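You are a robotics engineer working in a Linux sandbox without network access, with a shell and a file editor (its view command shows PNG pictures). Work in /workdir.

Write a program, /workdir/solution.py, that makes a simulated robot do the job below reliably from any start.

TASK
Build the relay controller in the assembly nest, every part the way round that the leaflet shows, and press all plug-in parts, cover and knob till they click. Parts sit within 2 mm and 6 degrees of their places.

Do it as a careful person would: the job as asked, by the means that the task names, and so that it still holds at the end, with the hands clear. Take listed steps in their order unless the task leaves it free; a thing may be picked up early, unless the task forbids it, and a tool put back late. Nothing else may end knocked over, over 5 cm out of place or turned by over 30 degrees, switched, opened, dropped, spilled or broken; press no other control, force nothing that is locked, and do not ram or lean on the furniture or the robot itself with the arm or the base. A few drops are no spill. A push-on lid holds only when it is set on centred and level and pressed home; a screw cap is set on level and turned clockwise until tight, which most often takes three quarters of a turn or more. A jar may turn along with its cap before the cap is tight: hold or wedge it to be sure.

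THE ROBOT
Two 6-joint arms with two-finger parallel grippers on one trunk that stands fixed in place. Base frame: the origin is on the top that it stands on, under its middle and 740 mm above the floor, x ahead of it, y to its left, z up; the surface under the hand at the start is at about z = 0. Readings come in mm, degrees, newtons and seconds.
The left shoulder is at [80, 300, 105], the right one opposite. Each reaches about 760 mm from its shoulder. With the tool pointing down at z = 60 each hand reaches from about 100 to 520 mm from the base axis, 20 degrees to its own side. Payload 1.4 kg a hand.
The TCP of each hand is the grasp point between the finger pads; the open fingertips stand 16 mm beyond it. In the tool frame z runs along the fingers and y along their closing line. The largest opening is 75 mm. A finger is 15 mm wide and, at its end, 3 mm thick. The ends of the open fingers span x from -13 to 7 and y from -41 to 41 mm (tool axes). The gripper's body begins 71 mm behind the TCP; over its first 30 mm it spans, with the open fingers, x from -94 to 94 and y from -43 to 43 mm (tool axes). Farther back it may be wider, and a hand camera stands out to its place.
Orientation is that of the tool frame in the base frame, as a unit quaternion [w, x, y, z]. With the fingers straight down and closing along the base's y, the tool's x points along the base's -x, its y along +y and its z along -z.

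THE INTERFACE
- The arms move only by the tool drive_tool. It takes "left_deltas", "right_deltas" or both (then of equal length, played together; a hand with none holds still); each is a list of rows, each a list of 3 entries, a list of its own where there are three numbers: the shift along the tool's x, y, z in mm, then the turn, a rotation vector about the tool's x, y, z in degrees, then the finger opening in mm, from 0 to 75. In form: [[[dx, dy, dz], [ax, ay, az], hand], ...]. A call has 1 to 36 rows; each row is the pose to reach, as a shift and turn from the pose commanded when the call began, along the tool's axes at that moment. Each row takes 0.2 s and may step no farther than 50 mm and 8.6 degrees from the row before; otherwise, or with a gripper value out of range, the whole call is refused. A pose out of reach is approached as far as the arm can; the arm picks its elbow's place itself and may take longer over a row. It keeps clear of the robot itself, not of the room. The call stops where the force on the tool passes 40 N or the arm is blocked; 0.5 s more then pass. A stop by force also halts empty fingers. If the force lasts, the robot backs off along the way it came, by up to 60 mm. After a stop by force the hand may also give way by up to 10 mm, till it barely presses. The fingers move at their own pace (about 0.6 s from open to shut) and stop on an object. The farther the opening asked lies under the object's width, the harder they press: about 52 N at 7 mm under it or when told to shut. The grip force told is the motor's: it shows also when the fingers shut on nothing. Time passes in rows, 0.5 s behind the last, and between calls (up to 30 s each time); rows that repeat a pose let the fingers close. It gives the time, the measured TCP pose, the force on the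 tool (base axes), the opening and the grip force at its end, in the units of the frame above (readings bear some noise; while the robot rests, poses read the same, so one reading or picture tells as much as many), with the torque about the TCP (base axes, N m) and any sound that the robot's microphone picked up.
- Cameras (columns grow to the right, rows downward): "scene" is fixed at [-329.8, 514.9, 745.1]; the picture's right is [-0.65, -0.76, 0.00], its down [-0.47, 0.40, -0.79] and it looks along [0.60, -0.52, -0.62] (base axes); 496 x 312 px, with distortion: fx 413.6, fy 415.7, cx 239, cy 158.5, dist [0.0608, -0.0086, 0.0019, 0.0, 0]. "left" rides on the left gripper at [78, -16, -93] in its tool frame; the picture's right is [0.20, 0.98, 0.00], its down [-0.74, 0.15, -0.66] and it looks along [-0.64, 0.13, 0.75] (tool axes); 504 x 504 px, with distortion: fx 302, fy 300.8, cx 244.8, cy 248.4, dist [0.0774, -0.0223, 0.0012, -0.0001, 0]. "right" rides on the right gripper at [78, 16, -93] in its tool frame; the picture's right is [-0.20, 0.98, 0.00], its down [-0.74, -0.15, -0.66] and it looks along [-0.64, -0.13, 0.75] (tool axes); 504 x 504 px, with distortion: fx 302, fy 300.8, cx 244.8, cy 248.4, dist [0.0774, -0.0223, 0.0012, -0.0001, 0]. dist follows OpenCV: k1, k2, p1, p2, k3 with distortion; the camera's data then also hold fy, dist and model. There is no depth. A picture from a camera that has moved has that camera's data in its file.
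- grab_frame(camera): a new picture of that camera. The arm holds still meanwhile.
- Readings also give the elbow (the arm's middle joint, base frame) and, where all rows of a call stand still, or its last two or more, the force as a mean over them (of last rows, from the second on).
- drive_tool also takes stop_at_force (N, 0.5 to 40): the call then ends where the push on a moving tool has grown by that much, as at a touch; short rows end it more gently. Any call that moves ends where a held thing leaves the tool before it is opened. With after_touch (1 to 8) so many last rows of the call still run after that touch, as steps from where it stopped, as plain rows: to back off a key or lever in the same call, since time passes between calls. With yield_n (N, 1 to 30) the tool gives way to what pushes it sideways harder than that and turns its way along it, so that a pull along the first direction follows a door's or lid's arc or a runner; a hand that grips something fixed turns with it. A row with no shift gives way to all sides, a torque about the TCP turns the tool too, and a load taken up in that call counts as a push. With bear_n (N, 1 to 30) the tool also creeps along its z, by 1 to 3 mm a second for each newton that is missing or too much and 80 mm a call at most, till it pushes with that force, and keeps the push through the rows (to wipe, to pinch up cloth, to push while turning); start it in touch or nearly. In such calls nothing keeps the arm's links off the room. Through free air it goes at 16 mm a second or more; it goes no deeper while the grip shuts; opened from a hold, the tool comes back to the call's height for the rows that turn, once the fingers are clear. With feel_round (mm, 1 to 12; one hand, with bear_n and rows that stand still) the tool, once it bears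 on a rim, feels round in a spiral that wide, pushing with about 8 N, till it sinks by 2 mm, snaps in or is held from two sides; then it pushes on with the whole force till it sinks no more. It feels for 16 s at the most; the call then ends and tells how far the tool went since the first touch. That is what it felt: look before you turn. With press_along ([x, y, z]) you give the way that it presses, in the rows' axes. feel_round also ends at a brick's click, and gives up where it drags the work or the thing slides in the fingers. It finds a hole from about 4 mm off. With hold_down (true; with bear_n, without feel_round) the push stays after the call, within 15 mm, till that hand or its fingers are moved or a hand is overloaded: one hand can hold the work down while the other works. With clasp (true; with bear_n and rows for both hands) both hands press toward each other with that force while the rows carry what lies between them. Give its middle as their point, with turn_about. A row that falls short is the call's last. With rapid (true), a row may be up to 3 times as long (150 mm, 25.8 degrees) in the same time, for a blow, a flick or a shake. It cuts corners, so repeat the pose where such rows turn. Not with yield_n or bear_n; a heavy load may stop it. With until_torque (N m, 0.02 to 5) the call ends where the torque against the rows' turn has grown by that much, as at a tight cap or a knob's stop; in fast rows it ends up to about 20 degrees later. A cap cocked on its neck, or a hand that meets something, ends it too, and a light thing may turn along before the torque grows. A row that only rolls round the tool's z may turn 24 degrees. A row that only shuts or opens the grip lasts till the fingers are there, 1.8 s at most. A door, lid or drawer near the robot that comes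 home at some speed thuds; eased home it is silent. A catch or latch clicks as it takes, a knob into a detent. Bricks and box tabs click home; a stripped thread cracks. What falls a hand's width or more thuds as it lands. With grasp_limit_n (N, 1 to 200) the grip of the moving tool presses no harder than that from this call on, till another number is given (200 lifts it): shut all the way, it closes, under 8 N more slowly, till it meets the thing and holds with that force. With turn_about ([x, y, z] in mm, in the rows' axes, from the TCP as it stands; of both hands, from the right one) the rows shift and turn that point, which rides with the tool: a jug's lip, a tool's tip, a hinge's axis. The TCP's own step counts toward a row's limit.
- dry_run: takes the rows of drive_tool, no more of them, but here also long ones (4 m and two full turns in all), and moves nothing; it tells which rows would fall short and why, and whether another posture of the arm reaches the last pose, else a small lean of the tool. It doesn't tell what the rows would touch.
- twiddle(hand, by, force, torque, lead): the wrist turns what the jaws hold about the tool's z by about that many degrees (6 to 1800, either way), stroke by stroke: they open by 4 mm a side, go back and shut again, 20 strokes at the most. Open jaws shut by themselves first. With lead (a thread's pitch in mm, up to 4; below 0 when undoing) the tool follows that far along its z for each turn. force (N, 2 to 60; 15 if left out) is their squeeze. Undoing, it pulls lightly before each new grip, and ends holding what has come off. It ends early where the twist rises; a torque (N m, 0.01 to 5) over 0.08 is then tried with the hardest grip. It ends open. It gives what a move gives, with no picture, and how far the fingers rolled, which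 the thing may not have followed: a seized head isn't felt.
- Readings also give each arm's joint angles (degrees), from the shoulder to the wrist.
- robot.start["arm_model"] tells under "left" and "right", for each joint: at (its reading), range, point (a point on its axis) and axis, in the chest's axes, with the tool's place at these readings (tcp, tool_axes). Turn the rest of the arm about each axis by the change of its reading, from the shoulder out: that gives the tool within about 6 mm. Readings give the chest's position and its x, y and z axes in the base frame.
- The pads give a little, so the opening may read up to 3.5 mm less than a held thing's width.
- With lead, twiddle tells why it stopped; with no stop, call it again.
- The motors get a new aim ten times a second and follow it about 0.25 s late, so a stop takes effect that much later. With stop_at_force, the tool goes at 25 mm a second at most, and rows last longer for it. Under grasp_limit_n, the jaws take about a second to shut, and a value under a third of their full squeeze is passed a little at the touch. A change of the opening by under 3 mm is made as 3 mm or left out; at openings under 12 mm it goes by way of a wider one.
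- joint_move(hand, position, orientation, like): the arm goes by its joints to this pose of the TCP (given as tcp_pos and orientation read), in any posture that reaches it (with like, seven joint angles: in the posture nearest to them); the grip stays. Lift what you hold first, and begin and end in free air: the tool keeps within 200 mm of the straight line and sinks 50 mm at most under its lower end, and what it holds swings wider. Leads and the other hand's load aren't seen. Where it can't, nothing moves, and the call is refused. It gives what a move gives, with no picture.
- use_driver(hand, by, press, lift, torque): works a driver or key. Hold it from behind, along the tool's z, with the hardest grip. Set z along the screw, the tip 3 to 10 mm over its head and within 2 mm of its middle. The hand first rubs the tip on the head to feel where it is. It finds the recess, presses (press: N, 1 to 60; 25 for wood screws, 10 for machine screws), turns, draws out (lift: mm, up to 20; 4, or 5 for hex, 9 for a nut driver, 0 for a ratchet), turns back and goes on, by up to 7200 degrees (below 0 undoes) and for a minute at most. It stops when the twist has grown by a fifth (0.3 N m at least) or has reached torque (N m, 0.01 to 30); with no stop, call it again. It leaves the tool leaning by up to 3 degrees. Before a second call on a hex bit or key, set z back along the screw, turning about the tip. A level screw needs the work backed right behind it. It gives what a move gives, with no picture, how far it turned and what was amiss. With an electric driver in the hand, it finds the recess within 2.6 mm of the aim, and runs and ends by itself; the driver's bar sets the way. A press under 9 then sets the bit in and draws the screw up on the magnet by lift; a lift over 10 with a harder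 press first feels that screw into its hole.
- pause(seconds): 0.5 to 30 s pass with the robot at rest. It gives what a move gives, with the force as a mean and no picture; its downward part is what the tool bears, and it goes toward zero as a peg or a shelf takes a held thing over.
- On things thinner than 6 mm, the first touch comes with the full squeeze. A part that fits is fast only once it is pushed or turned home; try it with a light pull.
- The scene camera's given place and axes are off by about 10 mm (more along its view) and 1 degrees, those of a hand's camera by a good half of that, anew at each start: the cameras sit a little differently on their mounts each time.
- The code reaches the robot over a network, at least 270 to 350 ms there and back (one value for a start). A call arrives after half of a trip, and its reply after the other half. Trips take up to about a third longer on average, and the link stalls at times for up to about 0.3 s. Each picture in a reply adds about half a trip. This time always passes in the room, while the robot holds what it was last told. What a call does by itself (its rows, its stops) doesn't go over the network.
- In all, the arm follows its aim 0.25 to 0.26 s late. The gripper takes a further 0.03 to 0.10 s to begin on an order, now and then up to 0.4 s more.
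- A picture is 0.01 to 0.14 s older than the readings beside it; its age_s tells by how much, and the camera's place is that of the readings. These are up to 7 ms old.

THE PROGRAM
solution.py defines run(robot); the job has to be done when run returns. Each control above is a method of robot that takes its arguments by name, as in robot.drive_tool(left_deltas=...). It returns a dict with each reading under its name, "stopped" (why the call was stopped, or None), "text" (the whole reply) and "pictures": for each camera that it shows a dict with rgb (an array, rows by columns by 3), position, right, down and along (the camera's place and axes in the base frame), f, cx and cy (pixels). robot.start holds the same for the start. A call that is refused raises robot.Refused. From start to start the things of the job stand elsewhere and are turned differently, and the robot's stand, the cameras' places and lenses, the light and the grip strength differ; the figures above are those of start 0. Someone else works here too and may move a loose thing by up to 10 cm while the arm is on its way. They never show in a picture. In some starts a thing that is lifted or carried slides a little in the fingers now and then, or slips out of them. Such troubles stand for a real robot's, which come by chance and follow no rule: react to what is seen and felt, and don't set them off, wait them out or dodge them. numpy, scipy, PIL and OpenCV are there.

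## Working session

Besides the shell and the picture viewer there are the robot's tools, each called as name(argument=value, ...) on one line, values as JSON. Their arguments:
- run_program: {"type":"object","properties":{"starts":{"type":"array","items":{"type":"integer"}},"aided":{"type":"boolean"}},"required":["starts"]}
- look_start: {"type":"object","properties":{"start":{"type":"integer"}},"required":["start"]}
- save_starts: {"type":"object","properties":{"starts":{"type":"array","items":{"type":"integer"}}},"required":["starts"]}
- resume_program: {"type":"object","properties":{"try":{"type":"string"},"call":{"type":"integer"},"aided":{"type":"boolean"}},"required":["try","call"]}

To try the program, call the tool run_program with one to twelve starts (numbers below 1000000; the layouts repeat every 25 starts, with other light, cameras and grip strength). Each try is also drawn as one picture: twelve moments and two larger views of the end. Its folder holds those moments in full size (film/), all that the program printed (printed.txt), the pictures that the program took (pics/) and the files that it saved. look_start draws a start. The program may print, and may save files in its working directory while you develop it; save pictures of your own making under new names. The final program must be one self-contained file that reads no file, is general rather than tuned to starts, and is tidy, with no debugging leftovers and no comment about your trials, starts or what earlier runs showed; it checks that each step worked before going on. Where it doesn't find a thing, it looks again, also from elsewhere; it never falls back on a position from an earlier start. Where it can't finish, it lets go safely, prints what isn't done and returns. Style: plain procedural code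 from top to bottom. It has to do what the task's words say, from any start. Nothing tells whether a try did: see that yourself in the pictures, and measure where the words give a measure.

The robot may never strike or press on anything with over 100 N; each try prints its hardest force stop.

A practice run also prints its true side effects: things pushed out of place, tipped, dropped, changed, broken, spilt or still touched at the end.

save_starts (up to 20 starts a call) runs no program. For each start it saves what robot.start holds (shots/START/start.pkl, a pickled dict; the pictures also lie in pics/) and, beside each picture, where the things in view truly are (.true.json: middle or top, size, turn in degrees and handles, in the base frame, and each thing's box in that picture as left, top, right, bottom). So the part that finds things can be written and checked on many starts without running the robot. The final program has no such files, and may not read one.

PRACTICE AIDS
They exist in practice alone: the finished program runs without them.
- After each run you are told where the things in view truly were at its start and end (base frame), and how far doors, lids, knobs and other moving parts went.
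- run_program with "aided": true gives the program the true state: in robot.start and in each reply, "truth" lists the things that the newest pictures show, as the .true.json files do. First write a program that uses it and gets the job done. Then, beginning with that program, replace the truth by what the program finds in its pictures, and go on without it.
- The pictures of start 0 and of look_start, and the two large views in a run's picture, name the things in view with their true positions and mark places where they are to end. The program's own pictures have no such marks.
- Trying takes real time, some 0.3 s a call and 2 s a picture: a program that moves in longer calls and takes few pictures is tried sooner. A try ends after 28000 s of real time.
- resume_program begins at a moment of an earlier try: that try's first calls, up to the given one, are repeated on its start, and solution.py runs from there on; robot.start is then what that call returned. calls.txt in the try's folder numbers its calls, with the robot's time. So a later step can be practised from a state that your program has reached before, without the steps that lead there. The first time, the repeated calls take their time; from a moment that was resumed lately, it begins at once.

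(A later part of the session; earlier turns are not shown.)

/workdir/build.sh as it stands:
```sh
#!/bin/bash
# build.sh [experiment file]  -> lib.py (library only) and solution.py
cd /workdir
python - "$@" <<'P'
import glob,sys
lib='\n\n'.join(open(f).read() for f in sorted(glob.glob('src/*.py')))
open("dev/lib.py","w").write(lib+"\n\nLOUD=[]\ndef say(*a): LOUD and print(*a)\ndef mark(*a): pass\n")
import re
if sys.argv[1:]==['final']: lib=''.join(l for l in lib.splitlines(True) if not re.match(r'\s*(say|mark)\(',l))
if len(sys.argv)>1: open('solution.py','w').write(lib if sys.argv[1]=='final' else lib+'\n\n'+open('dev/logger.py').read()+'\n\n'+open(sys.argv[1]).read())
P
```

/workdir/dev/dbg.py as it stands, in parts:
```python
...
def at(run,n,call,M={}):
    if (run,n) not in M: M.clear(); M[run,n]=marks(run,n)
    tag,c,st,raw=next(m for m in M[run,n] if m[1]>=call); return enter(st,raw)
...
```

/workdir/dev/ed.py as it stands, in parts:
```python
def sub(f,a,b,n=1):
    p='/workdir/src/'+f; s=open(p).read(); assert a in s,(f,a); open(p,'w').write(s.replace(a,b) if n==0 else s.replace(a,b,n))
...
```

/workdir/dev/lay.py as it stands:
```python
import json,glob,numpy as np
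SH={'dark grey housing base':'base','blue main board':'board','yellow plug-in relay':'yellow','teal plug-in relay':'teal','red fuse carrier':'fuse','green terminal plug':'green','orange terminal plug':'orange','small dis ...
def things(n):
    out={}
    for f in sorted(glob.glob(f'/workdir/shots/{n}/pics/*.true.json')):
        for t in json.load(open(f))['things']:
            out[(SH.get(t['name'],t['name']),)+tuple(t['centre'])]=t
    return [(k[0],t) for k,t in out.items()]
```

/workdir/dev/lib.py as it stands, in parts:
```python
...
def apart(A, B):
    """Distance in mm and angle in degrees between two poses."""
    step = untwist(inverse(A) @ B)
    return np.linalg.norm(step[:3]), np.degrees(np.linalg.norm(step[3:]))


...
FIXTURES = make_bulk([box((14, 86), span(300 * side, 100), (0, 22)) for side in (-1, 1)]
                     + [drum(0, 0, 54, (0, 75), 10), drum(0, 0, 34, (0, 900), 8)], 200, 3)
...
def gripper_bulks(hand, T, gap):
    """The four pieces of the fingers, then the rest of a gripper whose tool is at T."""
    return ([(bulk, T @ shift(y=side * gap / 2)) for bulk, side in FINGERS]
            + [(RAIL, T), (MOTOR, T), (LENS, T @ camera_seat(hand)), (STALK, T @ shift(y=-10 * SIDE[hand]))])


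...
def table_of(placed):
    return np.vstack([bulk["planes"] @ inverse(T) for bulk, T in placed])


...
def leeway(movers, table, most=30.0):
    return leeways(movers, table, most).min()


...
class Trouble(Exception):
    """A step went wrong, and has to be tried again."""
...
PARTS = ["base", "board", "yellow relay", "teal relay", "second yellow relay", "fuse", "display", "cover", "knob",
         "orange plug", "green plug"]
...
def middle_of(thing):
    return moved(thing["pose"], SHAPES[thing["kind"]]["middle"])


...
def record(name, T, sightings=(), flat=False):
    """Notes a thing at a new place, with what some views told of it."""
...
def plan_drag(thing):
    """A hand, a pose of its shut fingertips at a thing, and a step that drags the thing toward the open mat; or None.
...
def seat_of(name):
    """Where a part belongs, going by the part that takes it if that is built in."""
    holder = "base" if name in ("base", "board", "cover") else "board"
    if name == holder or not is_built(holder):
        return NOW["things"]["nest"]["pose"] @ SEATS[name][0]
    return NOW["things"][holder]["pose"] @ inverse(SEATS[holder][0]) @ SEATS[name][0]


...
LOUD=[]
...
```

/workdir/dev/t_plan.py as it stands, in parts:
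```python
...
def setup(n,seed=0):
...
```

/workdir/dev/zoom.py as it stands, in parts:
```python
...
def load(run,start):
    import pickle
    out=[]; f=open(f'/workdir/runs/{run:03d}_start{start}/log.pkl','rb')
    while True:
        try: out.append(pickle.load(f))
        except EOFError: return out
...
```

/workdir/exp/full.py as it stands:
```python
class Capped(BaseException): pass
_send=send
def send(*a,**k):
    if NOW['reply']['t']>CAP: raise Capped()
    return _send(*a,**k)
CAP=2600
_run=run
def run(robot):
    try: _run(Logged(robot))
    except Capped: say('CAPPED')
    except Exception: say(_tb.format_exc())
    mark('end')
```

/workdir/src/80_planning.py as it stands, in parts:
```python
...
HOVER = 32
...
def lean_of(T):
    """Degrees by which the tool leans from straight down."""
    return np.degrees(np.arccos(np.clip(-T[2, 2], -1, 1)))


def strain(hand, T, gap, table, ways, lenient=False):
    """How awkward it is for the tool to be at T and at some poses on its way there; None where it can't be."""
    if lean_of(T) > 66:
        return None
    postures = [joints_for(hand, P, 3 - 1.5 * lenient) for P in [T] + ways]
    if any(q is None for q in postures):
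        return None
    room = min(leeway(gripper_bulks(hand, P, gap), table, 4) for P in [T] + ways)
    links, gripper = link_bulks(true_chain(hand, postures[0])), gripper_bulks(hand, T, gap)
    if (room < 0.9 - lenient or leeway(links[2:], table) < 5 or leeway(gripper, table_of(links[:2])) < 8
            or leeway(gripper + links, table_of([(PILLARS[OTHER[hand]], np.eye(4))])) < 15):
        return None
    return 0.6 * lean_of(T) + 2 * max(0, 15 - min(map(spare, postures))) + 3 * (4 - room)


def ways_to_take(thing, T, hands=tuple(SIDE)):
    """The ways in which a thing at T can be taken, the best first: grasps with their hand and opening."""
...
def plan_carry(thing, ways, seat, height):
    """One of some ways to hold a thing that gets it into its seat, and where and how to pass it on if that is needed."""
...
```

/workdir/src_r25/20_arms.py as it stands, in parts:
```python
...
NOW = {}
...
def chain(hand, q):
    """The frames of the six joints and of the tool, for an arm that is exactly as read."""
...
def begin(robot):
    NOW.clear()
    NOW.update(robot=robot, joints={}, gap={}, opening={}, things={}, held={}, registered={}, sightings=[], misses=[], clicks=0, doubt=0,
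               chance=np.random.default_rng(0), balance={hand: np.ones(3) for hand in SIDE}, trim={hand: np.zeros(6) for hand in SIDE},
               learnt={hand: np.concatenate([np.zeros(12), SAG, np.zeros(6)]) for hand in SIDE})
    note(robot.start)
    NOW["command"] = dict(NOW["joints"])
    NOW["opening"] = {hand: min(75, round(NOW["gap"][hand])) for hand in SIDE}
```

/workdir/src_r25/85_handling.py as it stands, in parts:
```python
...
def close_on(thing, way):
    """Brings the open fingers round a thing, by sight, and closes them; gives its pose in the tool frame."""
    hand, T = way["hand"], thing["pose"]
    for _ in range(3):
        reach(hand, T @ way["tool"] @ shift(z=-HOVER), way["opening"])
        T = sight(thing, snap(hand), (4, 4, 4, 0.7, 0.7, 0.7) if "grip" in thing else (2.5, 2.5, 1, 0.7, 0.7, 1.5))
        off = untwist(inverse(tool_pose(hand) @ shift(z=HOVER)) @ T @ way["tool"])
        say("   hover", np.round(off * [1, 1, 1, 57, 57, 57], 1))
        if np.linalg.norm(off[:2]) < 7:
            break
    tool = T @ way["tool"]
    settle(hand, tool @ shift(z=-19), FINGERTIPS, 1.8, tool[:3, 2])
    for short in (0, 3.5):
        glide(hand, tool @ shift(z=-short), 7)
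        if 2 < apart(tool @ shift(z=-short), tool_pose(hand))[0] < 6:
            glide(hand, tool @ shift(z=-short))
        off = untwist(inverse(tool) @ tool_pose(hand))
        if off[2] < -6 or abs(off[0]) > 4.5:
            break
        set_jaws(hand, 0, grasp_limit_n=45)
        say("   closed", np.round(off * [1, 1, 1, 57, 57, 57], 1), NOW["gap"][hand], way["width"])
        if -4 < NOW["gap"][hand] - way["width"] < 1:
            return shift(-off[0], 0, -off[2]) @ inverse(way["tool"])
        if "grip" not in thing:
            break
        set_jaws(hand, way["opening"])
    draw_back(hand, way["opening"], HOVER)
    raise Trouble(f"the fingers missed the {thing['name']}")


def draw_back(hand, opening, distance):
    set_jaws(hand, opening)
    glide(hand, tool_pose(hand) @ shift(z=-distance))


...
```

```bash
cd /workdir/dev; python - <<'E'
from ed import *
sub('80_planning.py','''    return 0.6 * lean_of(T) + 2 * max(0, 15 - min(map(spare, postures))) + 3 * (4 - room)
''','''    as_read = gripper_bulks(hand, chain(hand, postures[0])[-1], gap)
    crowding = 20 - leeway(as_read, table_of([(FIXTURES, np.eye(4))]), 20)
    fumbles = sum(who == hand and max(apart(T, tried)) < 14 for who, tried in NOW["fumbles"])
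    return 0.6 * lean_of(T) + 2 * max(0, 15 - min(map(spare, postures))) + 3 * (4 - room) + 4 * crowding + 15 * fumbles
''')
sub('85_handling.py','''    draw_back(hand, way["opening"], HOVER)
    raise Trouble(f"the fingers missed''','''    NOW["fumbles"].append((hand, tool))
    draw_back(hand, way["opening"], HOVER)
    raise Trouble(f"the fingers missed''')
sub('20_arms.py','''sightings=[], misses=[], clicks=0, doubt=0,
               chance=np.random.default_rng(0), balance=''','''sightings=[], misses=[], fumbles=[],
               clicks=0, doubt=0, chance=np.random.default_rng(0),
               balance=''')
E
cd ..; ./build.sh exp/full.py; grep -n "NOW.update" -A4 src/20_arms.py; cd dev; python - <<'E'
from dbg import *
at(24,413,47); NOW['fumbles']=[]
t=NOW['things']['base']
for w in ways_to_take(t,t['pose'])[:8]: print(w['hand'],round(w['cost']),(t['pose']@w['tool'])[:3,3],lean_of(t['pose']@w['tool']))
print(plan_carry(t,ways_to_take(t,t['pose']),seat_of('base'),18))
E
cat t_plan.py; (time python t_plan.py $(seq 0 12) > /tmp/p1.txt 2>&1 &  python t_plan.py $(seq 13 24) > /tmp/p2.txt 2>&1; wait) ; sleep 20; cut -c1-400 /tmp/p1.txt /tmp/p2.txt
```

```text
182:    NOW.update(robot=robot, joints={}, gap={}, opening={}, things={}, held={}, registered={}, sightings=[], misses=[], fumbles=[],
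183-               clicks=0, doubt=0, chance=np.random.default_rng(0),
184-               balance={hand: np.ones(3) for hand in SIDE}, trim={hand: np.zeros(6) for hand in SIDE},
185-               learnt={hand: np.concatenate([np.zeros(12), SAG, np.zeros(6)]) for hand in SIDE})
186-    note(robot.start)
left 5 [ 74.71 130.92  18.36] 0.10350459812293229
left 13 [ 76.53 130.33  18.19] 10.101944035557887
left 14 [ 72.89 131.5   18.19] 9.898088023251438
left 20 [108.02 120.16  18.3 ] 0.10350459812293229
left 21 [ 74.71 130.92  18.36] 0.10350459812293229
left 21 [ 78.29 129.76  17.69] 20.101935894838185
left 22 [ 41.4  141.67  18.42] 0.10350459812293229
right 23 [108.02 120.16  18.3 ] 0.10350459812293229
({'tool': array([[  1. ,  -0. ,  -0. , -35. ],
       [ -0. ,  -1. ,   0. ,  -0. ],
       [ -0. ,   0. ,  -1. ,  18.5],
       [  0. ,   0. ,   0. ,   1. ]]), 'width': 56, 'cost': np.float64(22.90662620590757), 'hand': 'right', 'opening': 69}, None, None)
from dbg import *
import lay; lay.SH['rework bin']='bin'
from lay import things
import pickle
KIND={'yellow':'yellow relay','teal':'teal relay','green':'green plug','orange':'orange plug'}
def setup(n,seed=0):
    class R: start=pickle.load(open(f'/workdir/shots/{n}/start.pkl','rb'))
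    begin(R); ch=np.random.default_rng(seed)
    for h in SIDE: NOW['joints'][h]=NOW['command'][h]=PARKINGS[0]; NOW['gap'][h]=0
    for k,t in things(n):
        kind=KIND.get(k,k); name=kind if kind not in NOW['things'] else 'second '+kind
        x,y,z=t['centre']; yaw=t['yaw']
        if kind in TOPPLERS:
            rest=RESTS[kind][ch.integers(2)]; T=shift(x,y,max(t['foot_top_z'][0],z-7.5))@yawed(yaw)@shift(*-moved(rest,SHAPES[kind]['corners'].mean(0))[:2])@rest
        else: T=shift(x,y,t['foot_top_z'][0])@yawed(yaw)@shift(4.35*(kind=='base'))
        record(name,T)
    tray=NOW['things']['tray']['pose']
    if 'leaflet' in NOW['things']:
        l=NOW['things']['leaflet']['pose']
        if l[:3,0]@tray[:3,0]<0: tray=tray@yawed(180)
    elif tray[0,1]<0: tray=tray@yawed(180)
    record('nest',tray@shift(-270))
    if 'leaflet' not in NOW['things']: record('leaflet',tray@shift(-250,300))
def aside(name,log):
    th=NOW['things'][name]; ways=ways_to_take(th,th['pose'])[:12]
    mv=ways and plan_move(th,ways,seat_of(name),SEATS[name][1][0])
    if mv: log.append('move' +('z' if mv[0]['cost']>=80 else '')); record(name,mv[1]); return True
    d=plan_drag(th)
    if d: log.append('drag%d'%lean_of(d[1])); record(name,shift(*.8*d[2])@th['pose']); return True
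    log.append('STUCK')
def post(name,way):
    hand=way['hand']; th=NOW['things'][name]; th.update(grip=inverse(way['tool']),width=way['width']); NOW['held'][hand]=th
    NOW['joints'][hand]=joints_for(hand,raised(seat_of(name),SEATS[name][1][0])@way['tool']); NOW['gap'][hand]=way['width']; follow_hands(); got=[]
    def trav(h,q,o=None):
        if not any(route(h,q,m) is not None for m in (22,14,8)): raise NoWay()
        got.append((h,q))
    lib.travel=trav
    try:
        post_watch(hand,name); h,q=got[0]; eye=(inverse(seat_of(name))@tool_pose(h,q)@camera_seat(h))[:3,3]; own=(way['tool']@camera_seat(hand))[:3,3]
        r=(np.linalg.norm(eye),np.degrees(np.arccos(unit(eye)@unit(own))),np.degrees(np.arcsin(unit(eye)[2])),abs(unit(eye)[0]),1)
    except IndexError: r=(0,0,0,0,0)
    NOW['held'].clear(); NOW['joints'][hand]=PARKINGS[0]; NOW['gap'][hand]=0; return r
if __name__=='__main__':
  for n in map(int,sys.argv[1:]):
    setup(n); nest=NOW['things']['nest']['pose']; out=[]; zone=table_of([(KEEP_FREE,nest)]); t00=time.time(); V=[]; C=[]
    for name in PARTS[1:]:
        log=[]
        while name in NOW['things'] and len(log)<4 and leeway([(SHAPES[kind_of(name)]['bulk'],NOW['things'][name]['pose'])],zone)<0 and aside(name,log): pass
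        if log and log!=['move']: out.append('clear %s:%s'%(name,','.join(log)))
    for name in PARTS:
        t0=time.time(); log=[]
        if name not in NOW['things']: out.append(name+'?'); record(name,shift(0,0,0)@free_places(dict(kind=kind_of(name)),RESTS[kind_of(name)][0])[0])
        p=middle_of(NOW['things'][name])
        for _ in range(10):
            th=NOW['things'][name]; plan=plan_carry(th,ways_to_take(th,th['pose']),seat_of(name),SEATS[name][1][0])
            if plan or not aside(name,log): break
        if log or time.time()-t0>8: out.append('%s(%d,%d):%s %.0fs'%(name,*p[:2],','.join(log),time.time()-t0))
        if plan: w=plan[2] or plan[0]; V.append(post(name,w)); C.append(round(seating_strain(th,w,seat_of(name),SEATS[name][1][0])))
        record(name,seat_of(name))['built']=True
    V=np.array(V); print(n,'%.0fs'%(time.time()-t00),'; '.join(out),'| view far %d angle %d elev %d x %.1f routes %d'%(V[:,0].max(),V[:,1].min(),V[:,2].max(),V[:,3].max(),V[:,4].min()),C,flush=True)
0 18s display(401,-479):move 1s; orange plug(461,-321):move 1s; green plug(175,-241):movez 1s | view far 285 angle 49 elev 55 x 0.9 routes 1 [33, 23, 0, 20, 20, 59, 16, 27, 13, 11, 15]
1 12s green plug? | view far 285 angle 61 elev 37 x 0.9 routes 1 [48, 8, 11, 15, 15, 46, 10, 24, 6, 15, 5]
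2 15s teal relay(413,36):move 1s; display(344,-206):move 1s; cover(775,286):drag56,move 1s | view far 360 angle 34 elev 45 x 0.9 routes 1 [32, 8, 0, 11, 11, 51, 4, 18, 22, 5, 16]
3 15s clear fuse:movez; board(620,334):move 0s; teal relay(113,197):movez 1s; second yellow relay(419,33):move 1s; cover(772,282):drag68,drag50,drag42,drag29 1s | view far 360 angle 34 elev 45 x 0.9 routes 1 [35, 8, 0, 24, 11, 59, 4, 27, 41, 5, 16]
4 14s board(650,398):move 0s; teal relay(155,108):move 1s; fuse?; green plug(258,72):movez 1s | view far 360 angle 30 elev 67 x 0.9 routes 1 [32, 8, 0, 24, 24, 45, 4, 45, 6, 5, 16]
5 13s clear fuse:movez; second yellow relay(535,-120):move 1s; green plug(397,278):move 1s | view far 285 angle 57 elev 63 x 0.9 routes 1 [32, 8, 0, 21, 15, 73, 12, 27, 34, 5, 11]
6 19s base(171,75):move 1s; board(399,302):move 1s; orange plug(284,-529):move 1s; green plug(117,-143):move 1s | view far 285 angle 65 elev 55 x 0.9 routes 1 [33, 23, 5, 20, 53, 49, 4, 27, 23, 11, 24]
7 16s teal relay(186,-175):move 1s; second yellow relay(497,150):movez 1s; fuse(426,91):move 1s; cover(768,303):move 1s; green plug(310,274):move 1s | view far 361 angle 29 elev 45 x 0.9 routes 1 [32, 52, 0, 24, 11, 45, 4, 18, 32, 11, 16]
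8 17s clear yellow relay:movez; fuse(50,-89):movez 1s; cover(799,255):drag75,drag62,move 2s | view far 361 angle 29 elev 45 x 0.9 routes 1 [35, 52, 34, 11, 11, 45, 4, 18, 6, 11, 16]
9 20s base(230,137):move 2s; teal relay(759,-310):drag56,drag50,drag29,movez 1s; second yellow relay(470,-472):move 1s; fuse(450,-346):movez 1s; display(781,-450):STUCK 2s; knob(744,-120):drag68,drag62,drag50,move 3s; orange plug(534,-196):move 1s; green plug(359,-320):move 1s | view far 360 angle 35 elev 38 x 0.9 routes 1 [46, 8, 11, 20, 21, 46, 31, 20, 25, 5]
10 14s clear yellow relay:movez; clear teal relay:movez; second yellow relay(420,15):move 1s; fuse?; cover(622,215):drag29 0s; green plug(482,124):move 1s | view far 360 angle 34 elev 45 x 0.9 routes 1 [32, 8, 0, 24, 24, 51, 4, 21, 54, 5, 16]
11 15s second yellow relay?; orange plug(98,-115):movez 1s | view far 285 angle 65 elev 45 x 0.8 routes 1 [32, 23, 5, 20, 21, 49, 4, 27, 6, 11, 15]
12 13s second yellow relay?; cover(540,592):move 1s; orange plug(430,257):movez 1s; green plug(115,185):movez 1s | view far 285 angle 49 elev 45 x 0.9 routes 1 [12, 8, 0, 53, 11, 57, 4, 15, 13, 5, 5]
13 16s teal relay(194,-305):movez 1s; knob(535,-336):move 1s; orange plug(440,-231):movez 1s | view far 285 angle 65 elev 40 x 0.9 routes 1 [32, 23, 5, 24, 20, 47, 4, 27, 32, 11, 15]
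14 14s board(614,331):move 0s; teal relay(143,169):move 1s; second yellow relay(291,209):move 1s; fuse(225,245):move 1s; cover(709,204):move 0s; green plug(353,284):movez 1s | view far 360 angle 34 elev 45 x 0.9 routes 1 [35, 8, 0, 11, 11, 51, 28, 20, 13, 5, 16]
15 16s base(264,378):move 1s; display(278,-406):move 1s; green plug(145,-239):drag30 1s | view far 285 angle 72 elev 55 x 0.8 routes 1 [32, 8, 11, 53, 35, 46, 10, 27, 13, 15, 15]
16 15s teal relay(9,97):movez 2s; second yellow relay(411,-6):move 1s; fuse(283,249):move 1s; cover(665,295):move 1s | view far 360 angle 31 elev 45 x 0.9 routes 1 [35, 52, 0, 11, 11, 45, 10, 20, 28, 5, 16]
17 19s board(637,308):move 0s; teal relay(478,122):movez 1s; second yellow relay(184,119):move 2s; cover(805,235):drag68,drag68,drag56,drag42,drag29,move 2s; green plug(430,63):move 1s | view far 360 angle 34 elev 45 x 0.9 routes 1 [32, 8, 0, 24, 11, 51, 10, 18, 6, 5, 16]
18 16s clear yellow relay:movez; board(618,335):move 0s; cover(783,263):drag62,move 1s; green plug(529,171):move 1s | view far 360 angle 37 elev 39 x 0.9 routes 1 [32, 8, 30, 74, 15, 46, 4, 22, 29, 15, 16]
19 15s yellow relay(419,231):move 1s; second yellow relay(389,101):move 1s; display(491,-232):move 0s | view far 285 angle 61 elev 38 x 0.9 routes 1 [48, 8, 5, 21, 53, 40, 10, 15, 6, 15, 5]
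20 20s base(178,236):move 1s; yellow relay(570,-296):movez 1s; teal relay?; fuse(92,-148):movez 1s; display(152,17):move 1s; orange plug(150,-243):drag14,movez 1s | view far 285 angle 66 elev 55 x 0.8 routes 1 [32, 8, 0, 15, 15, 46, 16, 21, 13, 15, 15]
21 16s board(576,290):move 0s; teal relay?; second yellow relay(70,-155):move 1s; fuse(99,-118):move 1s; cover(797,282):drag68,drag68,drag56,drag42,drag29,drag29 1s | view far 360 angle 34 elev 45 x 0.9 routes 1 [32, 8, 0, 11, 24, 62, 4, 18, 6, 5, 16]
22 16s cover(495,267):move 1s; orange plug(388,-496):move 1s | view far 285 angle 49 elev 55 x 0.9 routes 1 [32, 23, 11, 53, 20, 47, 4, 55, 13, 13, 15]
23 52s clear green plug:drag0,drag0,drag0,move; base(177,164):move 1s; orange plug(256,-277):drag0 7s | view far 360 angle 76 elev 43 x 0.8 routes 1 [32, 11, 5, 15, 21, 46, 4, 27, 13, 26, 15]
24 13s teal relay(415,74):move 1s; second yellow relay(85,152):move 1s; cover(752,252):drag50,move 1s | view far 360 angle 34 elev 45 x 0.8 routes 1 [35, 39, 0, 24, 24, 51, 10, 20, 22, 15, 16]
real	3m22.003s
user	3m19.837s
sys	0m0.096s
```

```bash
cd /workdir/dev; python - <<'E'
from t_plan import *
setup(9)
for k,t in NOW['things'].items(): print(k,middle_of(t).round(0), np.degrees(np.arctan2(t['pose'][1,0],t['pose'][0,0])).round(0))
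th=NOW['things']['display']
LOUD.append(1)
for d in (0,12,24,40):
    NOW['doubt']=d
    w=ways_to_take(th,th['pose']); print(d,len(w),[(x['hand'],round(x['cost'])) for x in w[:4]])
    p=plan_drag(th); print(p and (p[0],lean_of(p[1]),p[2]))
E
grep -n "display" ../runs/025_start509/dbg.txt ../runs/024_start409/dbg.txt| grep -v "reg\|watch" | cut -c1-220 | head -30
```

```text
base [231. 137.   5.] -125.0
board [ 242. -224.    5.] -171.0
yellow relay [ 419. -187.   14.] -59.0
teal relay [ 759. -311.    6.] 55.0
second yellow relay [ 470. -472.    6.] 21.0
fuse [ 450. -347.    5.] -44.0
green plug [ 359. -320.    6.] -81.0
orange plug [ 534. -196.    6.] 34.0
display [ 781. -450.   10.] -87.0
cover [335. -16.  19.] -180.0
knob [ 744. -120.    8.] -59.0
tray [ 594. -382.    7.] -45.0
leaflet [555.  38. 132.] -42.0
bin [ 60. 626.  30.] -45.0
nest [ 403. -191.    4.] -45.0
0 0 []
None
12 0 []
None
24 0 []
None
40 0 []
   hook -5 17
('right', np.float64(68.0), array([ -5.3 , -30.04,   0.  ]))
../runs/025_start509/dbg.txt:474: 659  1490    display 1 right q 0.73 lead 497 [ 757.9 -469.2    1. ] [ 0.   -0.01  1.  ]
../runs/025_start509/dbg.txt:475: 661  1500    display 2 right q 0.73 lead 1370 [ 757.9 -468.4    0.5] [ 0.   -0.02  1.  ]
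../runs/025_start509/dbg.txt:477: 661  1500 carry display None None
../runs/025_start509/dbg.txt:478: 661  1500 move display [] ('right', np.float64(62.0), array([-57.45, -48.21,   0.  ]))
../runs/025_start509/dbg.txt:482: 671  1525    display 1 right q 0.75 lead 835 [ 710.1 -514.7    1.6] [-0.   -0.04  1.  ]
../runs/025_start509/dbg.txt:483: 673  1530    display 2 right q 0.72 lead 1435 [ 711.1 -513.5    1.1] [-0.   -0.02  1.  ]
../runs/025_start509/dbg.txt:485: 673  1530 carry display None None
../runs/025_start509/dbg.txt:486: 673  1530 move display [] ('right', np.float64(56.0), array([-57.45, -48.21,   0.  ]))
../runs/025_start509/dbg.txt:489: 681  1548    display 1 right q 0.75 lead 963 [ 661.3 -561.     0.4] [ 0.01 -0.03  1.  ]
../runs/025_start509/dbg.txt:490: 683  1552    display 2 right q 0.74 lead 1686 [ 661.2 -560.4    1.6] [-0.   -0.01  1.  ]
../runs/025_start509/dbg.txt:492: 683  1552 carry display None None
../runs/025_start509/dbg.txt:493: 683  1552 move display ('right', np.float64(77.10283489161094), array([234.85,  63.22,   2.5 ])) False
../runs/025_start509/dbg.txt:500: 703  1593    display 1 right q 0.74 lead 1191 [236.5  64.3  -0.7] [ 0.   -0.05  1.  ]
../runs/025_start509/dbg.txt:502: 707  1599    display 2 right q 0.68 lead 1632 [235.8  64.3  -1.5] [-0.   -0.03  1.  ]
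../runs/025_start509/dbg.txt:504: 707  1599 carry display ('right', 0) None
../runs/025_start509/dbg.txt:505: 707  1599 ## plan display real 2232 cpu 188
../runs/025_start509/dbg.txt:511: 716  1614 carry display ('right', 0) None
../runs/025_start509/dbg.txt:512: 716  1614 ## held display real 2251 cpu 189
../runs/025_start509/dbg.txt:520: 725  1637 ## lined display real 2285 cpu 192
../runs/025_start509/dbg.txt:527: 732  1645 final display [-0.62  0.37  1.4 ]
../runs/025_start509/dbg.txt:528: 732  1645 ## final display real 2314 cpu 193
../runs/025_start509/dbg.txt:529: 734  1650 ## built display real 2319 cpu 193
../runs/024_start409/dbg.txt:287: 430   926    display 1 right q 0.77 lead 664 [ 758.5 -467.5    0.6] [-0.   -0.03  1.  ]
../runs/024_start409/dbg.txt:288: 432   931    display 2 right q 0.76 lead 1504 [ 759.4 -466.7    0.5] [ 0.   -0.01  1.  ]
../runs/024_start409/dbg.txt:290: 432   931 carry display None None
../runs/024_start409/dbg.txt:291: 432   931 move display [] ('right', np.float64(62.0), array([-57.45, -48.21,   0.  ]))
../runs/024_start409/dbg.txt:293: 440   949    display 1 right q 0.78 lead 813 [ 716.9 -511.    -0.3] [ 0.01 -0.02  1.  ]
../runs/024_start409/dbg.txt:294: 442   953    display 2 right q 0.76 lead 1552 [ 717.2 -509.6    0.6] [-0.   -0.01  1.  ]
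../runs/024_start409/dbg.txt:296: 442   953 carry display None None
../runs/024_start409/dbg.txt:297: 442   953 move display [] ('right', np.float64(56.0), array([-57.45, -48.21,   0.  ]))
```

```bash
cd /workdir/dev; diff <(sed -n '/^def top_of/,$p' ../src_r25/80_planning.py) <(sed -n '/^def top_of/,$p' ../src/80_planning.py); python - <<'E'
from t_plan import *
import json,glob
for f in glob.glob('../shots/9/pics/*scene*.true.json'):
    for t in json.load(open(f)) if isinstance(json.load(open(f)),list) else json.load(open(f)).get('things',[]):
        if 'displ' in str(t).lower()[:200]: print(t)
LOUD.append(1)
for place in ((781,-450),(770,-460),(758,-468)):
    setup(9)
    for k in PARTS[:6]: record(k,seat_of(k))['built']=True
    th=NOW['things']['display']; th['pose'][:2,3]=place
    for d in (0,12,24,40):
        NOW['doubt']=d
        p=plan_drag(th); print(place,d,p and (p[0],lean_of(p[1]),p[2]))
E
```

```text
4,5c4,5
<     spot = {"board": (14.4, 0, 26.3), "display": (0, 11, 20.3)}.get(thing["kind"])
<     return moved(T, np.array(spot)) if spot else np.append(middle_of(thing)[:2], moved(T, shape["corners"])[:, 2].max())
---
>     spot = {"board": (14.4, 0, 26.3), "display": (0, 11, 20.3)}.get(thing["kind"]) if T[2, 2] > 0.9 else None
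>     return moved(T, np.array(spot)) if spot else np.append(middle_of(thing)[:2], moved(T, shape["dots"][:, :3])[:, 2].max())
8,9c8,9
< def plan_touch(thing, spot, step, leans):
<     """The best hand and tool pose that put the shut fingertips on a spot of a thing and can then go some step, or None."""
---
> def plan_touch(thing, spot, step, leans, sink=0):
>     """The best hand and tool pose that put the shut fingertips on a spot of a thing and can then sink and go some step, or None."""
19c19
<         tools = [raised(T, 3), raised(T, 20), shift(*step) @ raised(T, 3)]
---
>         tools = [raised(T, 3 - sink), raised(T, 20), shift(*step) @ raised(T, 3 - sink)]
29c29
<     """A hand, a pose of its shut fingertips on a thing, and a step that drags the thing toward the open mat; or None.
---
>     """A hand, a pose of its shut fingertips at a thing, and a step that drags the thing toward the open mat; or None.
31c31,32
<     The fingertips creep forward on the thing. So that a tall one doesn't tip, they start behind its middle and go only a short way.
---
>     The fingers hook behind the thing. If they don't reach that far, they press on its top near the rear edge and go only
>     a short way, as they creep forward there and would tip it.
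33,35c34,36
<     bulk, T, table = SHAPES[thing["kind"]]["bulk"], thing["pose"], surroundings([thing], -100)
<     room, steps = leeways([(bulk, T)], table, 6), []
<     for angle, length in itertools.product(np.radians(range(0, 360, 20)), (40, 75)):
---
>     shape, T, table = SHAPES[thing["kind"]], thing["pose"], surroundings([thing], -100)
>     room, steps = leeways([(shape["bulk"], T)], table, 6), []
>     for angle, length in itertools.product(np.radians(range(0, 360, 20)), (35, 70)):
37,38c38
<         across = {"cover": abs(step @ T[:3, 1]), "knob": length}.get(thing["kind"], 0)
<         if across < 41 and all((leeways([(bulk, shift(*step * part) @ T)], table, 6) > room - 1).all() for part in (0.25, 0.5, 0.75, 1)):
---
>         if all((leeways([(shape["bulk"], shift(*step * part) @ T)], table, 6) > room - 1).all() for part in (0.25, 0.5, 0.75, 1)):
40c40
<             cost = max(far - 350, 250 - far, 0) + 0.7 * max(back - 100, 0) - leeway([(bulk, shift(*step) @ T)], table, 70)
---
>             cost = max(far - 350, 250 - far, 0) + 0.7 * max(back - 100, 0) - leeway([(shape["bulk"], shift(*step) @ T)], table, 70)
42,47c42,52
<     trail = {"cover": 19, "knob": 6}.get(thing["kind"], 3)
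<     for _, step in sorted(steps, key=lambda option: option[0])[:8]:
<         spots = [top_of(thing) - trail * unit(step) + along * T[:3, 0] for along in ((0, -50, 50) if thing["kind"] == "cover" else (0,))]
<         touch = plan_touch(thing, min(spots, key=distance_from_shoulder), step, (0, 15, 30, 42, 50, 56, 62, 68, 75))
<         if touch:
<             return *touch, step
---
>     spots = [top_of(thing) + along * T[:3, 0] for along in ((0, -40, 40) if thing["kind"] == "cover" else (0,))]
>     spot, own = min(spots, key=distance_from_shoulder), table_of([(shape["bulk"], T)])
>     for share, beyond, sink in ((1, 6, 8), (1, -5, 0), (0, 0, 0)):
>         for _, step in sorted(steps, key=lambda option: option[0])[:8]:
>             rear = next(k for k in range(300) if (own @ np.append(spot - k * unit(step) - (0, 0, 4), 1)).max(1).min() > 0)
>             trail = share * rear + beyond
>             step = step if sink else unit(step) * min(np.linalg.norm(step), trail + rear / 2 + 10)
>             touch = plan_touch(thing, spot - trail * unit(step), step, (0, 15, 30, 42, 50, 56, 62, 68, 75), sink)
>             if touch:
>                 say("   hook", beyond, rear)
>                 return *touch, step
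{'name': 'small display board', 'centre': [781.0, -450.0, 18.0], 'size': [40.0, 44.0, 35.0], 'yaw': -87.0, 'tilt': 0, 'foot_top_z': [0.0, 35.0], 'box': [303, 236, 315, 247]}
(781, -450) 0 None
(781, -450) 12 None
(781, -450) 24 None
   hook 6 17
(781, -450) 40 ('right', np.float64(68.0), array([ -6.08, -34.47,   0.  ]))
   hook 6 15
(770, -460) 0 ('right', np.float64(68.0), array([-17.5 , -30.31,   0.  ]))
   hook 6 15
(770, -460) 12 ('right', np.float64(68.0), array([-17.5 , -30.31,   0.  ]))
   hook 6 15
(770, -460) 24 ('right', np.float64(68.0), array([-17.5 , -30.31,   0.  ]))
   hook 6 17
(770, -460) 40 ('right', np.float64(62.0), array([ -6.08, -34.47,   0.  ]))
   hook 6 10
(758, -468) 0 ('right', np.float64(62.0), array([-53.62, -45.  ,   0.  ]))
   hook 6 10
(758, -468) 12 ('right', np.float64(62.0), array([-53.62, -45.  ,   0.  ]))
   hook 6 10
(758, -468) 24 ('right', np.float64(62.0), array([-53.62, -45.  ,   0.  ]))
   hook 6 10
(758, -468) 40 ('right', np.float64(62.0), array([-53.62, -45.  ,   0.  ]))
```

```bash
cd /workdir; ls runs/025_start509 runs/024_start409 | head -30; cat runs/025_start509/printed.txt | cut -c1-600 | head; grep -n "teal relay [12]\|knob [12]" runs/025_start509/dbg.txt runs/024_start409/dbg.txt runs/026_start*09/dbg.txt | cut -c1-170 | head -40; cd dev; python - <<'E'
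from dbg import *
for run,n in ((25,509),(24,409)):
    at(run,n,0)
    print({k:middle_of(t).round(0)[:2].tolist() for k,t in NOW['things'].items()})
E
```

```text
runs/024_start409:
calls.txt
dbg.txt
film
film.png
log.pkl
pics
printed.txt
solution.py

runs/025_start509:
calls.txt
dbg.txt
film
film.png
log.pkl
pics
printed.txt
solution.py
runs/025_start509/dbg.txt:148: 217   459    teal relay 1 right q 0.78 lead 5 [ 751.6 -314.4    6.5] [ 1.   -0.   -0.03]
runs/025_start509/dbg.txt:149: 219   467    teal relay 2 right q 0.79 lead 156 [ 751.8 -313.1    6. ] [ 1.    0.01 -0.01]
runs/025_start509/dbg.txt:155: 227   488    teal relay 1 right q 0.80 lead 3 [ 747.8 -312.4    5.9] [ 1.    0.01 -0.03]
runs/025_start509/dbg.txt:156: 229   497    teal relay 2 right q 0.81 lead 173 [ 750.2 -312.5    4.8] [ 1.    0.01 -0.02]
runs/025_start509/dbg.txt:162: 237   515    teal relay 1 right q 0.82 lead 109 [ 748.1 -312.7    5. ] [ 1. -0. -0.]
runs/025_start509/dbg.txt:164: 241   522    teal relay 2 right q 0.82 lead 223 [ 748.7 -312.1    5.1] [ 1.   -0.   -0.02]
runs/025_start509/dbg.txt:170: 249   540    teal relay 1 right q 0.82 lead 113 [ 747.2 -311.5    4.8] [ 1.   -0.01 -0.01]
runs/025_start509/dbg.txt:171: 251   544    teal relay 2 right q 0.82 lead 256 [ 747.1 -311.     5.1] [ 1.    0.01 -0.02]
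runs/025_start509/dbg.txt:179: 262   564    teal relay 1 right q 0.82 lead 103 [ 745.3 -308.3    5. ] [ 1.   -0.   -0.01]
runs/025_start509/dbg.txt:180: 264   568    teal relay 2 right q 0.82 lead 247 [ 745.2 -308.8    5.2] [ 1.    0.01 -0.02]
runs/025_start509/dbg.txt:186: 272   591    teal relay 1 right q 0.78 lead 1 [ 743.5 -310.3    6. ] [ 1.   -0.   -0.03]
runs/025_start509/dbg.txt:187: 274   601    teal relay 2 right q 0.79 lead 161 [ 744.7 -310.2    5.5] [ 1.    0.   -0.02]
runs/025_start509/dbg.txt:194: 283   618    teal relay 1 right q 0.83 lead 113 [ 745.3 -308.     5.7] [ 1.   -0.01 -0.  ]
runs/025_start509/dbg.txt:195: 285   623    teal relay 2 right q 0.81 lead 229 [ 745.6 -308.4    5.6] [ 1.    0.   -0.02]
runs/025_start509/dbg.txt:202: 294   645    teal relay 1 right q 0.81 lead 7 [ 743.  -309.4    6.6] [-1.    0.01 -0.04]
runs/025_start509/dbg.txt:203: 296   655    teal relay 2 right q 0.81 lead 190 [ 743.4 -309.2    6.2] [ 1.    0.   -0.02]
runs/025_start509/dbg.txt:209: 304   673    teal relay 1 right q 0.82 lead 113 [ 743.3 -307.3    5.3] [ 1.   -0.01 -0.01]
runs/025_start509/dbg.txt:210: 306   677    teal relay 2 right q 0.83 lead 265 [ 743.1 -307.8    5.8] [ 1.    0.01 -0.02]
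runs/025_start509/dbg.txt:217: 315   698    teal relay 1 right q 0.80 lead 18 [ 744.3 -309.4    6.9] [ 1.    0.   -0.03]
runs/025_start509/dbg.txt:218: 317   708    teal relay 2 right q 0.80 lead 172 [ 745.8 -309.3    6. ] [ 1.    0.   -0.02]
runs/025_start509/dbg.txt:226: 325   727    teal relay 1 right q 0.83 lead 105 [ 745.  -307.5    6.2] [ 1.   -0.01  0.  ]
runs/025_start509/dbg.txt:227: 327   731    teal relay 2 right q 0.80 lead 234 [ 745.8 -307.6    5.8] [ 1.    0.   -0.02]
runs/025_start509/dbg.txt:233: 336   756    teal relay 1 right q 0.78 lead 10 [ 746.9 -310.1    5.2] [ 1.   -0.01 -0.04]
runs/025_start509/dbg.txt:234: 338   766    teal relay 2 right q 0.79 lead 173 [ 747.2 -309.8    5.9] [ 1.   -0.01 -0.01]
runs/025_start509/dbg.txt:241: 347   787    teal relay 1 right q 0.79 lead 22 [ 743.9 -309.5    7.6] [ 1.   -0.   -0.02]
runs/025_start509/dbg.txt:242: 349   797    teal relay 2 right q 0.81 lead 192 [ 744.9 -309.     6.5] [ 1.    0.   -0.02]
runs/025_start509/dbg.txt:249: 358   820    teal relay 1 right q 0.81 lead 14 [ 745.6 -310.     7. ] [-1.    0.01 -0.03]
runs/025_start509/dbg.txt:250: 360   830    teal relay 2 right q 0.81 lead 187 [ 746.2 -309.2    6.6] [ 1.    0.   -0.02]
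runs/025_start509/dbg.txt:256: 368   852    teal relay 1 right q 0.56 lead 17 [ 728.9 -299.2    1.1] [-0.99  0.11  0.1 ]
runs/025_start509/dbg.txt:257: 370   862    teal relay 2 right q 0.75 lead 153 [ 719.5 -294.1   13.3] [-0.02 -1.    0.02]
runs/025_start509/dbg.txt:263: 378   885    teal relay 1 right q 0.68 lead 4 [ 729.9 -297.1    5.2] [ 0.99 -0.14  0.03]
runs/025_start509/dbg.txt:264: 380   895    teal relay 2 right q 0.77 lead 179 [ 721.3 -293.3   13.7] [-0.01 -1.    0.01]
runs/025_start509/dbg.txt:270: 388   915    teal relay 1 right q 0.81 lead 91 [ 711.3 -289.3    4.8] [-1.    0.02 -0.01]
runs/025_start509/dbg.txt:271: 390   919    teal relay 2 right q 0.82 lead 270 [ 711.  -290.2    5.5] [-1.    0.01 -0.01]
runs/025_start509/dbg.txt:277: 398   936    teal relay 1 right q 0.82 lead 95 [ 655.4 -287.8    6.1] [-1.    0.01 -0.01]
runs/025_start509/dbg.txt:278: 400   940    teal relay 2 right q 0.82 lead 224 [ 655.5 -288.5    5.8] [-1.    0.   -0.01]
runs/025_start509/dbg.txt:284: 409   964    teal relay 1 right q 0.83 lead 64 [ 613.9 -254.9    8.5] [-1.    0.06  0.01]
runs/025_start509/dbg.txt:285: 411   974    teal relay 2 right q 0.82 lead 169 [ 613.7 -252.9    6.3] [-1.    0.   -0.01]
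runs/025_start509/dbg.txt:295: 426  1004    teal relay 1 right q 0.78 lead 13 [235.5  79.    7.3] [-1.   -0.01  0.01]
runs/025_start509/dbg.txt:296: 428  1012    teal relay 2 right q 0.71 lead 2 [254.2 109.6   7.4] [ 1.   -0.01 -0.01]
{'nest': [390.0, -196.0], 'tray': [573.0, -395.0], 'cover': [322.0, -22.0], 'base': [221.0, 133.0], 'leaflet': [543.0, 29.0], 'bin': [988.0, -315.0], 'board': [224.0, -227.0], 'yellow relay': [402.0, -196.0], 'teal relay': [736.0, -326.0], 'second yellow relay': [448.0, -485.0], 'fuse': [426.0, -353.0], 'orange plug': [519.0, -209.0], 'green plug': [340.0, -328.0], 'display': [759.0, -463.0], 'knob': [724.0, -139.0]}
{'nest': [389.0, -196.0], 'tray': [572.0, -396.0], 'board': [223.0, -228.0], 'cover': [322.0, -22.0], 'base': [221.0, 133.0], 'leaflet': [543.0, 29.0], 'bin': [967.0, -295.0], 'yellow relay': [405.0, -196.0], 'teal relay': [739.0, -328.0], 'second yellow relay': [448.0, -484.0], 'fuse': [428.0, -354.0], 'orange plug': [514.0, -209.0], 'green plug': [339.0, -329.0], 'display': [771.0, -473.0], 'knob': [734.0, -137.0]}
```

```bash
cd /workdir; grep -n "display [12]\|teal relay 2" runs/0{19,21,22,23}_start*9/dbg.txt | cut -c1-170 | awk -F: '{c[$1]++; if (c[$1]<3 || /display/) print}' | head -20; cat runs/026_start509/dbg.txt runs/026_start409/dbg.txt| grep -v "reg\|watch\|settled\|flat" | cut -c1-170 | head -70
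```

```text
runs/019_start9/dbg.txt:3:  24    50    teal relay 2 right q 0.68 lead 84 [ 755.5 -312.6    3.7] [ 1.   -0.01  0.  ]
runs/019_start9/dbg.txt:11:  37    81    teal relay 2 right q 0.76 lead 166 [ 752.9 -300.8    6.2] [ 1.   -0.01  0.01]
runs/019_start9/dbg.txt:18:  43    93    display 1 right q 0.74 lead 720 [ 760.2 -468.1   -0.7] [-0.01 -0.03  1.  ]
runs/019_start9/dbg.txt:19:  45    97    display 2 right q 0.71 lead 1293 [ 759.9 -467.4   -0.4] [ 0.   -0.02  1.  ]
runs/021_start209/dbg.txt:151: 181   343    teal relay 2 right q 0.73 lead 160 [ 755.1 -310.4    4.9] [ 1.   -0.01 -0.03]
runs/021_start209/dbg.txt:159: 191   368    teal relay 2 right q 0.66 lead 26 [ 801.4 -240.6    9.3] [ 0.99  0.04 -0.16]
runs/021_start209/dbg.txt:424: 483   937    display 1 right q 0.76 lead 992 [ 760.9 -466.2    1.3] [ 0.   -0.01  1.  ]
runs/021_start209/dbg.txt:425: 485   942    display 2 right q 0.74 lead 1373 [ 761.8 -467.     0.6] [ 0.01 -0.01  1.  ]
runs/021_start209/dbg.txt:429: 494   969    display 1 right q 0.81 lead 861 [ 718.7 -509.1    2.6] [-0.01 -0.01  1.  ]
runs/021_start209/dbg.txt:430: 496   978    display 2 right q 0.74 lead 1288 [ 717.4 -510.6    2.1] [-0.   -0.01  1.  ]
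runs/021_start209/dbg.txt:436: 502   988    display 1 right q 0.78 lead 932 [ 722.5 -516.     2.8] [ 0.01 -0.01  1.  ]
runs/021_start209/dbg.txt:437: 504   994    display 2 right q 0.62 lead 685 [ 722.4 -514.    -0.3] [0.02 0.02 1.  ]
runs/022_start309/dbg.txt:121: 193   348    teal relay 2 right q 0.80 lead 94 [ 752.7 -309.3    4.3] [ 1.    0.   -0.01]
runs/022_start309/dbg.txt:127: 204   370    teal relay 2 right q 0.83 lead 179 [ 699.  -290.     5.1] [ 1.    0.01 -0.02]
  20    26 ## survey real 78 cpu 22
  22    50    teal relay 1 right q 0.80 lead 7 [ 752.4 -313.2    5.1] [ 1.   -0.01 -0.02]
  24    59    teal relay 2 right q 0.78 lead 134 [ 752.4 -311.7    5.4] [ 1.    0.01 -0.01]
  24    59    hook 6 16
  24    59 ## drag teal relay 0 real 101 cpu 24
  26    67    sight q 0.74 [145]
  32    80    teal relay 1 right q 0.78 lead 1 [ 693.1 -294.6    5.1] [ 1.   -0.   -0.03]
  34    88    teal relay 2 right q 0.78 lead 164 [ 693.7 -293.4    4.6] [ 1.    0.   -0.02]
  34    88 MOVED teal relay [-59.  18.  -0.] of [-66.  24.   0.] lean 50 up [ 1.  0. -0.]
  34    88    hook 6 16
  34    88 ## drag teal relay 1 real 128 cpu 27
  35    91    short by 8
  38    94    sight q 0.81 [163]
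  44   106    teal relay 1 right q 0.84 lead 90 [ 631.7 -270.7    6. ] [ 1.    0.02 -0.02]
  46   111    teal relay 2 right q 0.82 lead 212 [ 631.8 -271.6    5.5] [ 1.   -0.   -0.02]
  46   111 MOVED teal relay [-61.  22.  -0.] of [-66.  24.   0.] lean 42 up [ 1. -0. -0.]
  46   111    hook 6 16
  46   111 ## drag teal relay 2 real 147 cpu 30
  48   116    sight q 0.81 [178]
  53   129    short by 8
  56   131    teal relay 1 right q 0.81 lead 89 [ 569.4 -250.8    5.6] [ 1.    0.02 -0.01]
  58   137    teal relay 2 right q 0.82 lead 219 [ 569.5 -250.5    5.8] [ 1.   -0.01 -0.01]
  58   137 MOVED teal relay [-62.  23.   0.] of [-66.  24.   0.] lean 29 up [ 1. -0. -0.]
  58   137 DONE teal relay 3
  60   144    display blank 0.38
  62   149    display 1 right q 0.72 lead 529 [ 761.7 -466.9   -3.1] [ 0.01 -0.03  1.  ]
  64   158    display 2 right q 0.72 lead 952 [ 757.9 -467.1   -0.4] [ 0.   -0.02  1.  ]
  64   158    hook 6 11
  64   158 ## drag display 0 real 190 cpu 38
  65   163    short by 10
  68   165    sight q 0.73 [323]
  74   178    display 1 right q 0.74 lead 774 [ 714.  -508.3   -1. ] [-0.   -0.04  1.  ]
  76   183    display 2 right q 0.70 lead 1513 [ 714.6 -506.8   -1. ] [-0.01 -0.02  1.  ]
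  76   183 MOVED display [-43. -41.  -0.] of [-54. -45.   0.] lean 62 up [-0. -0.  1.]
  76   183    hook 6 10
  76   183 ## drag display 1 real 212 cpu 41
  78   191    sight q 0.76 [457]
  84   205    display 1 right q 0.72 lead 1076 [ 657.8 -546.5    0.6] [ 0.   -0.05  1.  ]
  86   209    display 2 right q 0.70 lead 1776 [ 657.  -547.3   -0.2] [ 0.01 -0.03  1.  ]
  86   209 MOVED display [-58. -40.   0.] of [-54. -45.   0.] lean 56 up [ 0. -0.  1.]
  86   209    hook 6 9
  86   209 ## drag display 2 real 238 cpu 44
  88   213    sight q 0.66 [374]
  94   227    display 1 right q 0.75 lead 631 [ 588.2 -576.2    4.5] [-0.   -0.66  0.75]
  96   231    display 2 right q 0.69 lead 948 [ 585.9 -577.1    7.4] [-0.   -0.65  0.76]
  96   231 MOVED display [-65. -28.   4.] of [-66. -24.   0.] lean 50 up [-0.  -0.7  0.8]
  96   231    hook 6 5
  96   231 ## drag display 3 real 266 cpu 46
  98   236    sight q 0.58 [303]
 104   248    display 1 right q 0.76 lead 812 [ 558.  -593.3    0.7] [-0.01 -0.03  1.  ]
 106   257    display 2 right q 0.68 lead 1302 [ 557.3 -593.6    0.7] [-0.01 -0.    1.  ]
 106   257 MOVED display [-35. -19.  -4.] of [-70.   0.   0.] lean 42 up [-0. -0.  1.]
 106   257 DONE display 4
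 108   263    knob 1 right q 0.85 lead 1405 [ 729.1 -133.4   -0.4] [-0.01 -0.01  1.  ]
 109   267    short by 9
 112   269    knob 2 right q 0.85 lead 1765 [ 730.2 -133.3   -0.2] [ 0.   -0.01  1.  ]
 112   269 STUCK knob
 114   280    knob 1 right q 0.85 lead 1411 [ 728.7 -133.2   -0.4] [-0.01 -0.    1.  ]
 116   284    knob 2 right q 0.85 lead 1768 [ 729.8 -133.1   -0.4] [ 0. -0.  1.]
 116   284 STUCK knob
 118   294    knob 1 right q 0.86 lead 1420 [ 729.3 -133.2   -0.7] [-0.   -0.01  1.  ]
 119   298    short by 10
 122   300    knob 2 right q 0.85 lead 1765 [ 730.7 -133.2   -0.8] [ 0.   -0.01  1.  ]
 122   300    hook 0 14
 122   300 ## drag knob 2 real 360 cpu 72
 124   309    sight q 0.00 []
 130   320    knob blank 0.23
 132   329    knob blank 0.27
 144   356    knob blank 0.36
 145   362    short by 111grep: runs/023_start*9/dbg.txt: No such file or directory
```

```bash
cd /workdir; ./build.sh exp/full.py; rm -rf src_r30; cp -r src src_r30; python -c "import solution"; df -h /workdir | tail -1
```

```text
/dev/vda        252G   18G   64G  23% /
```

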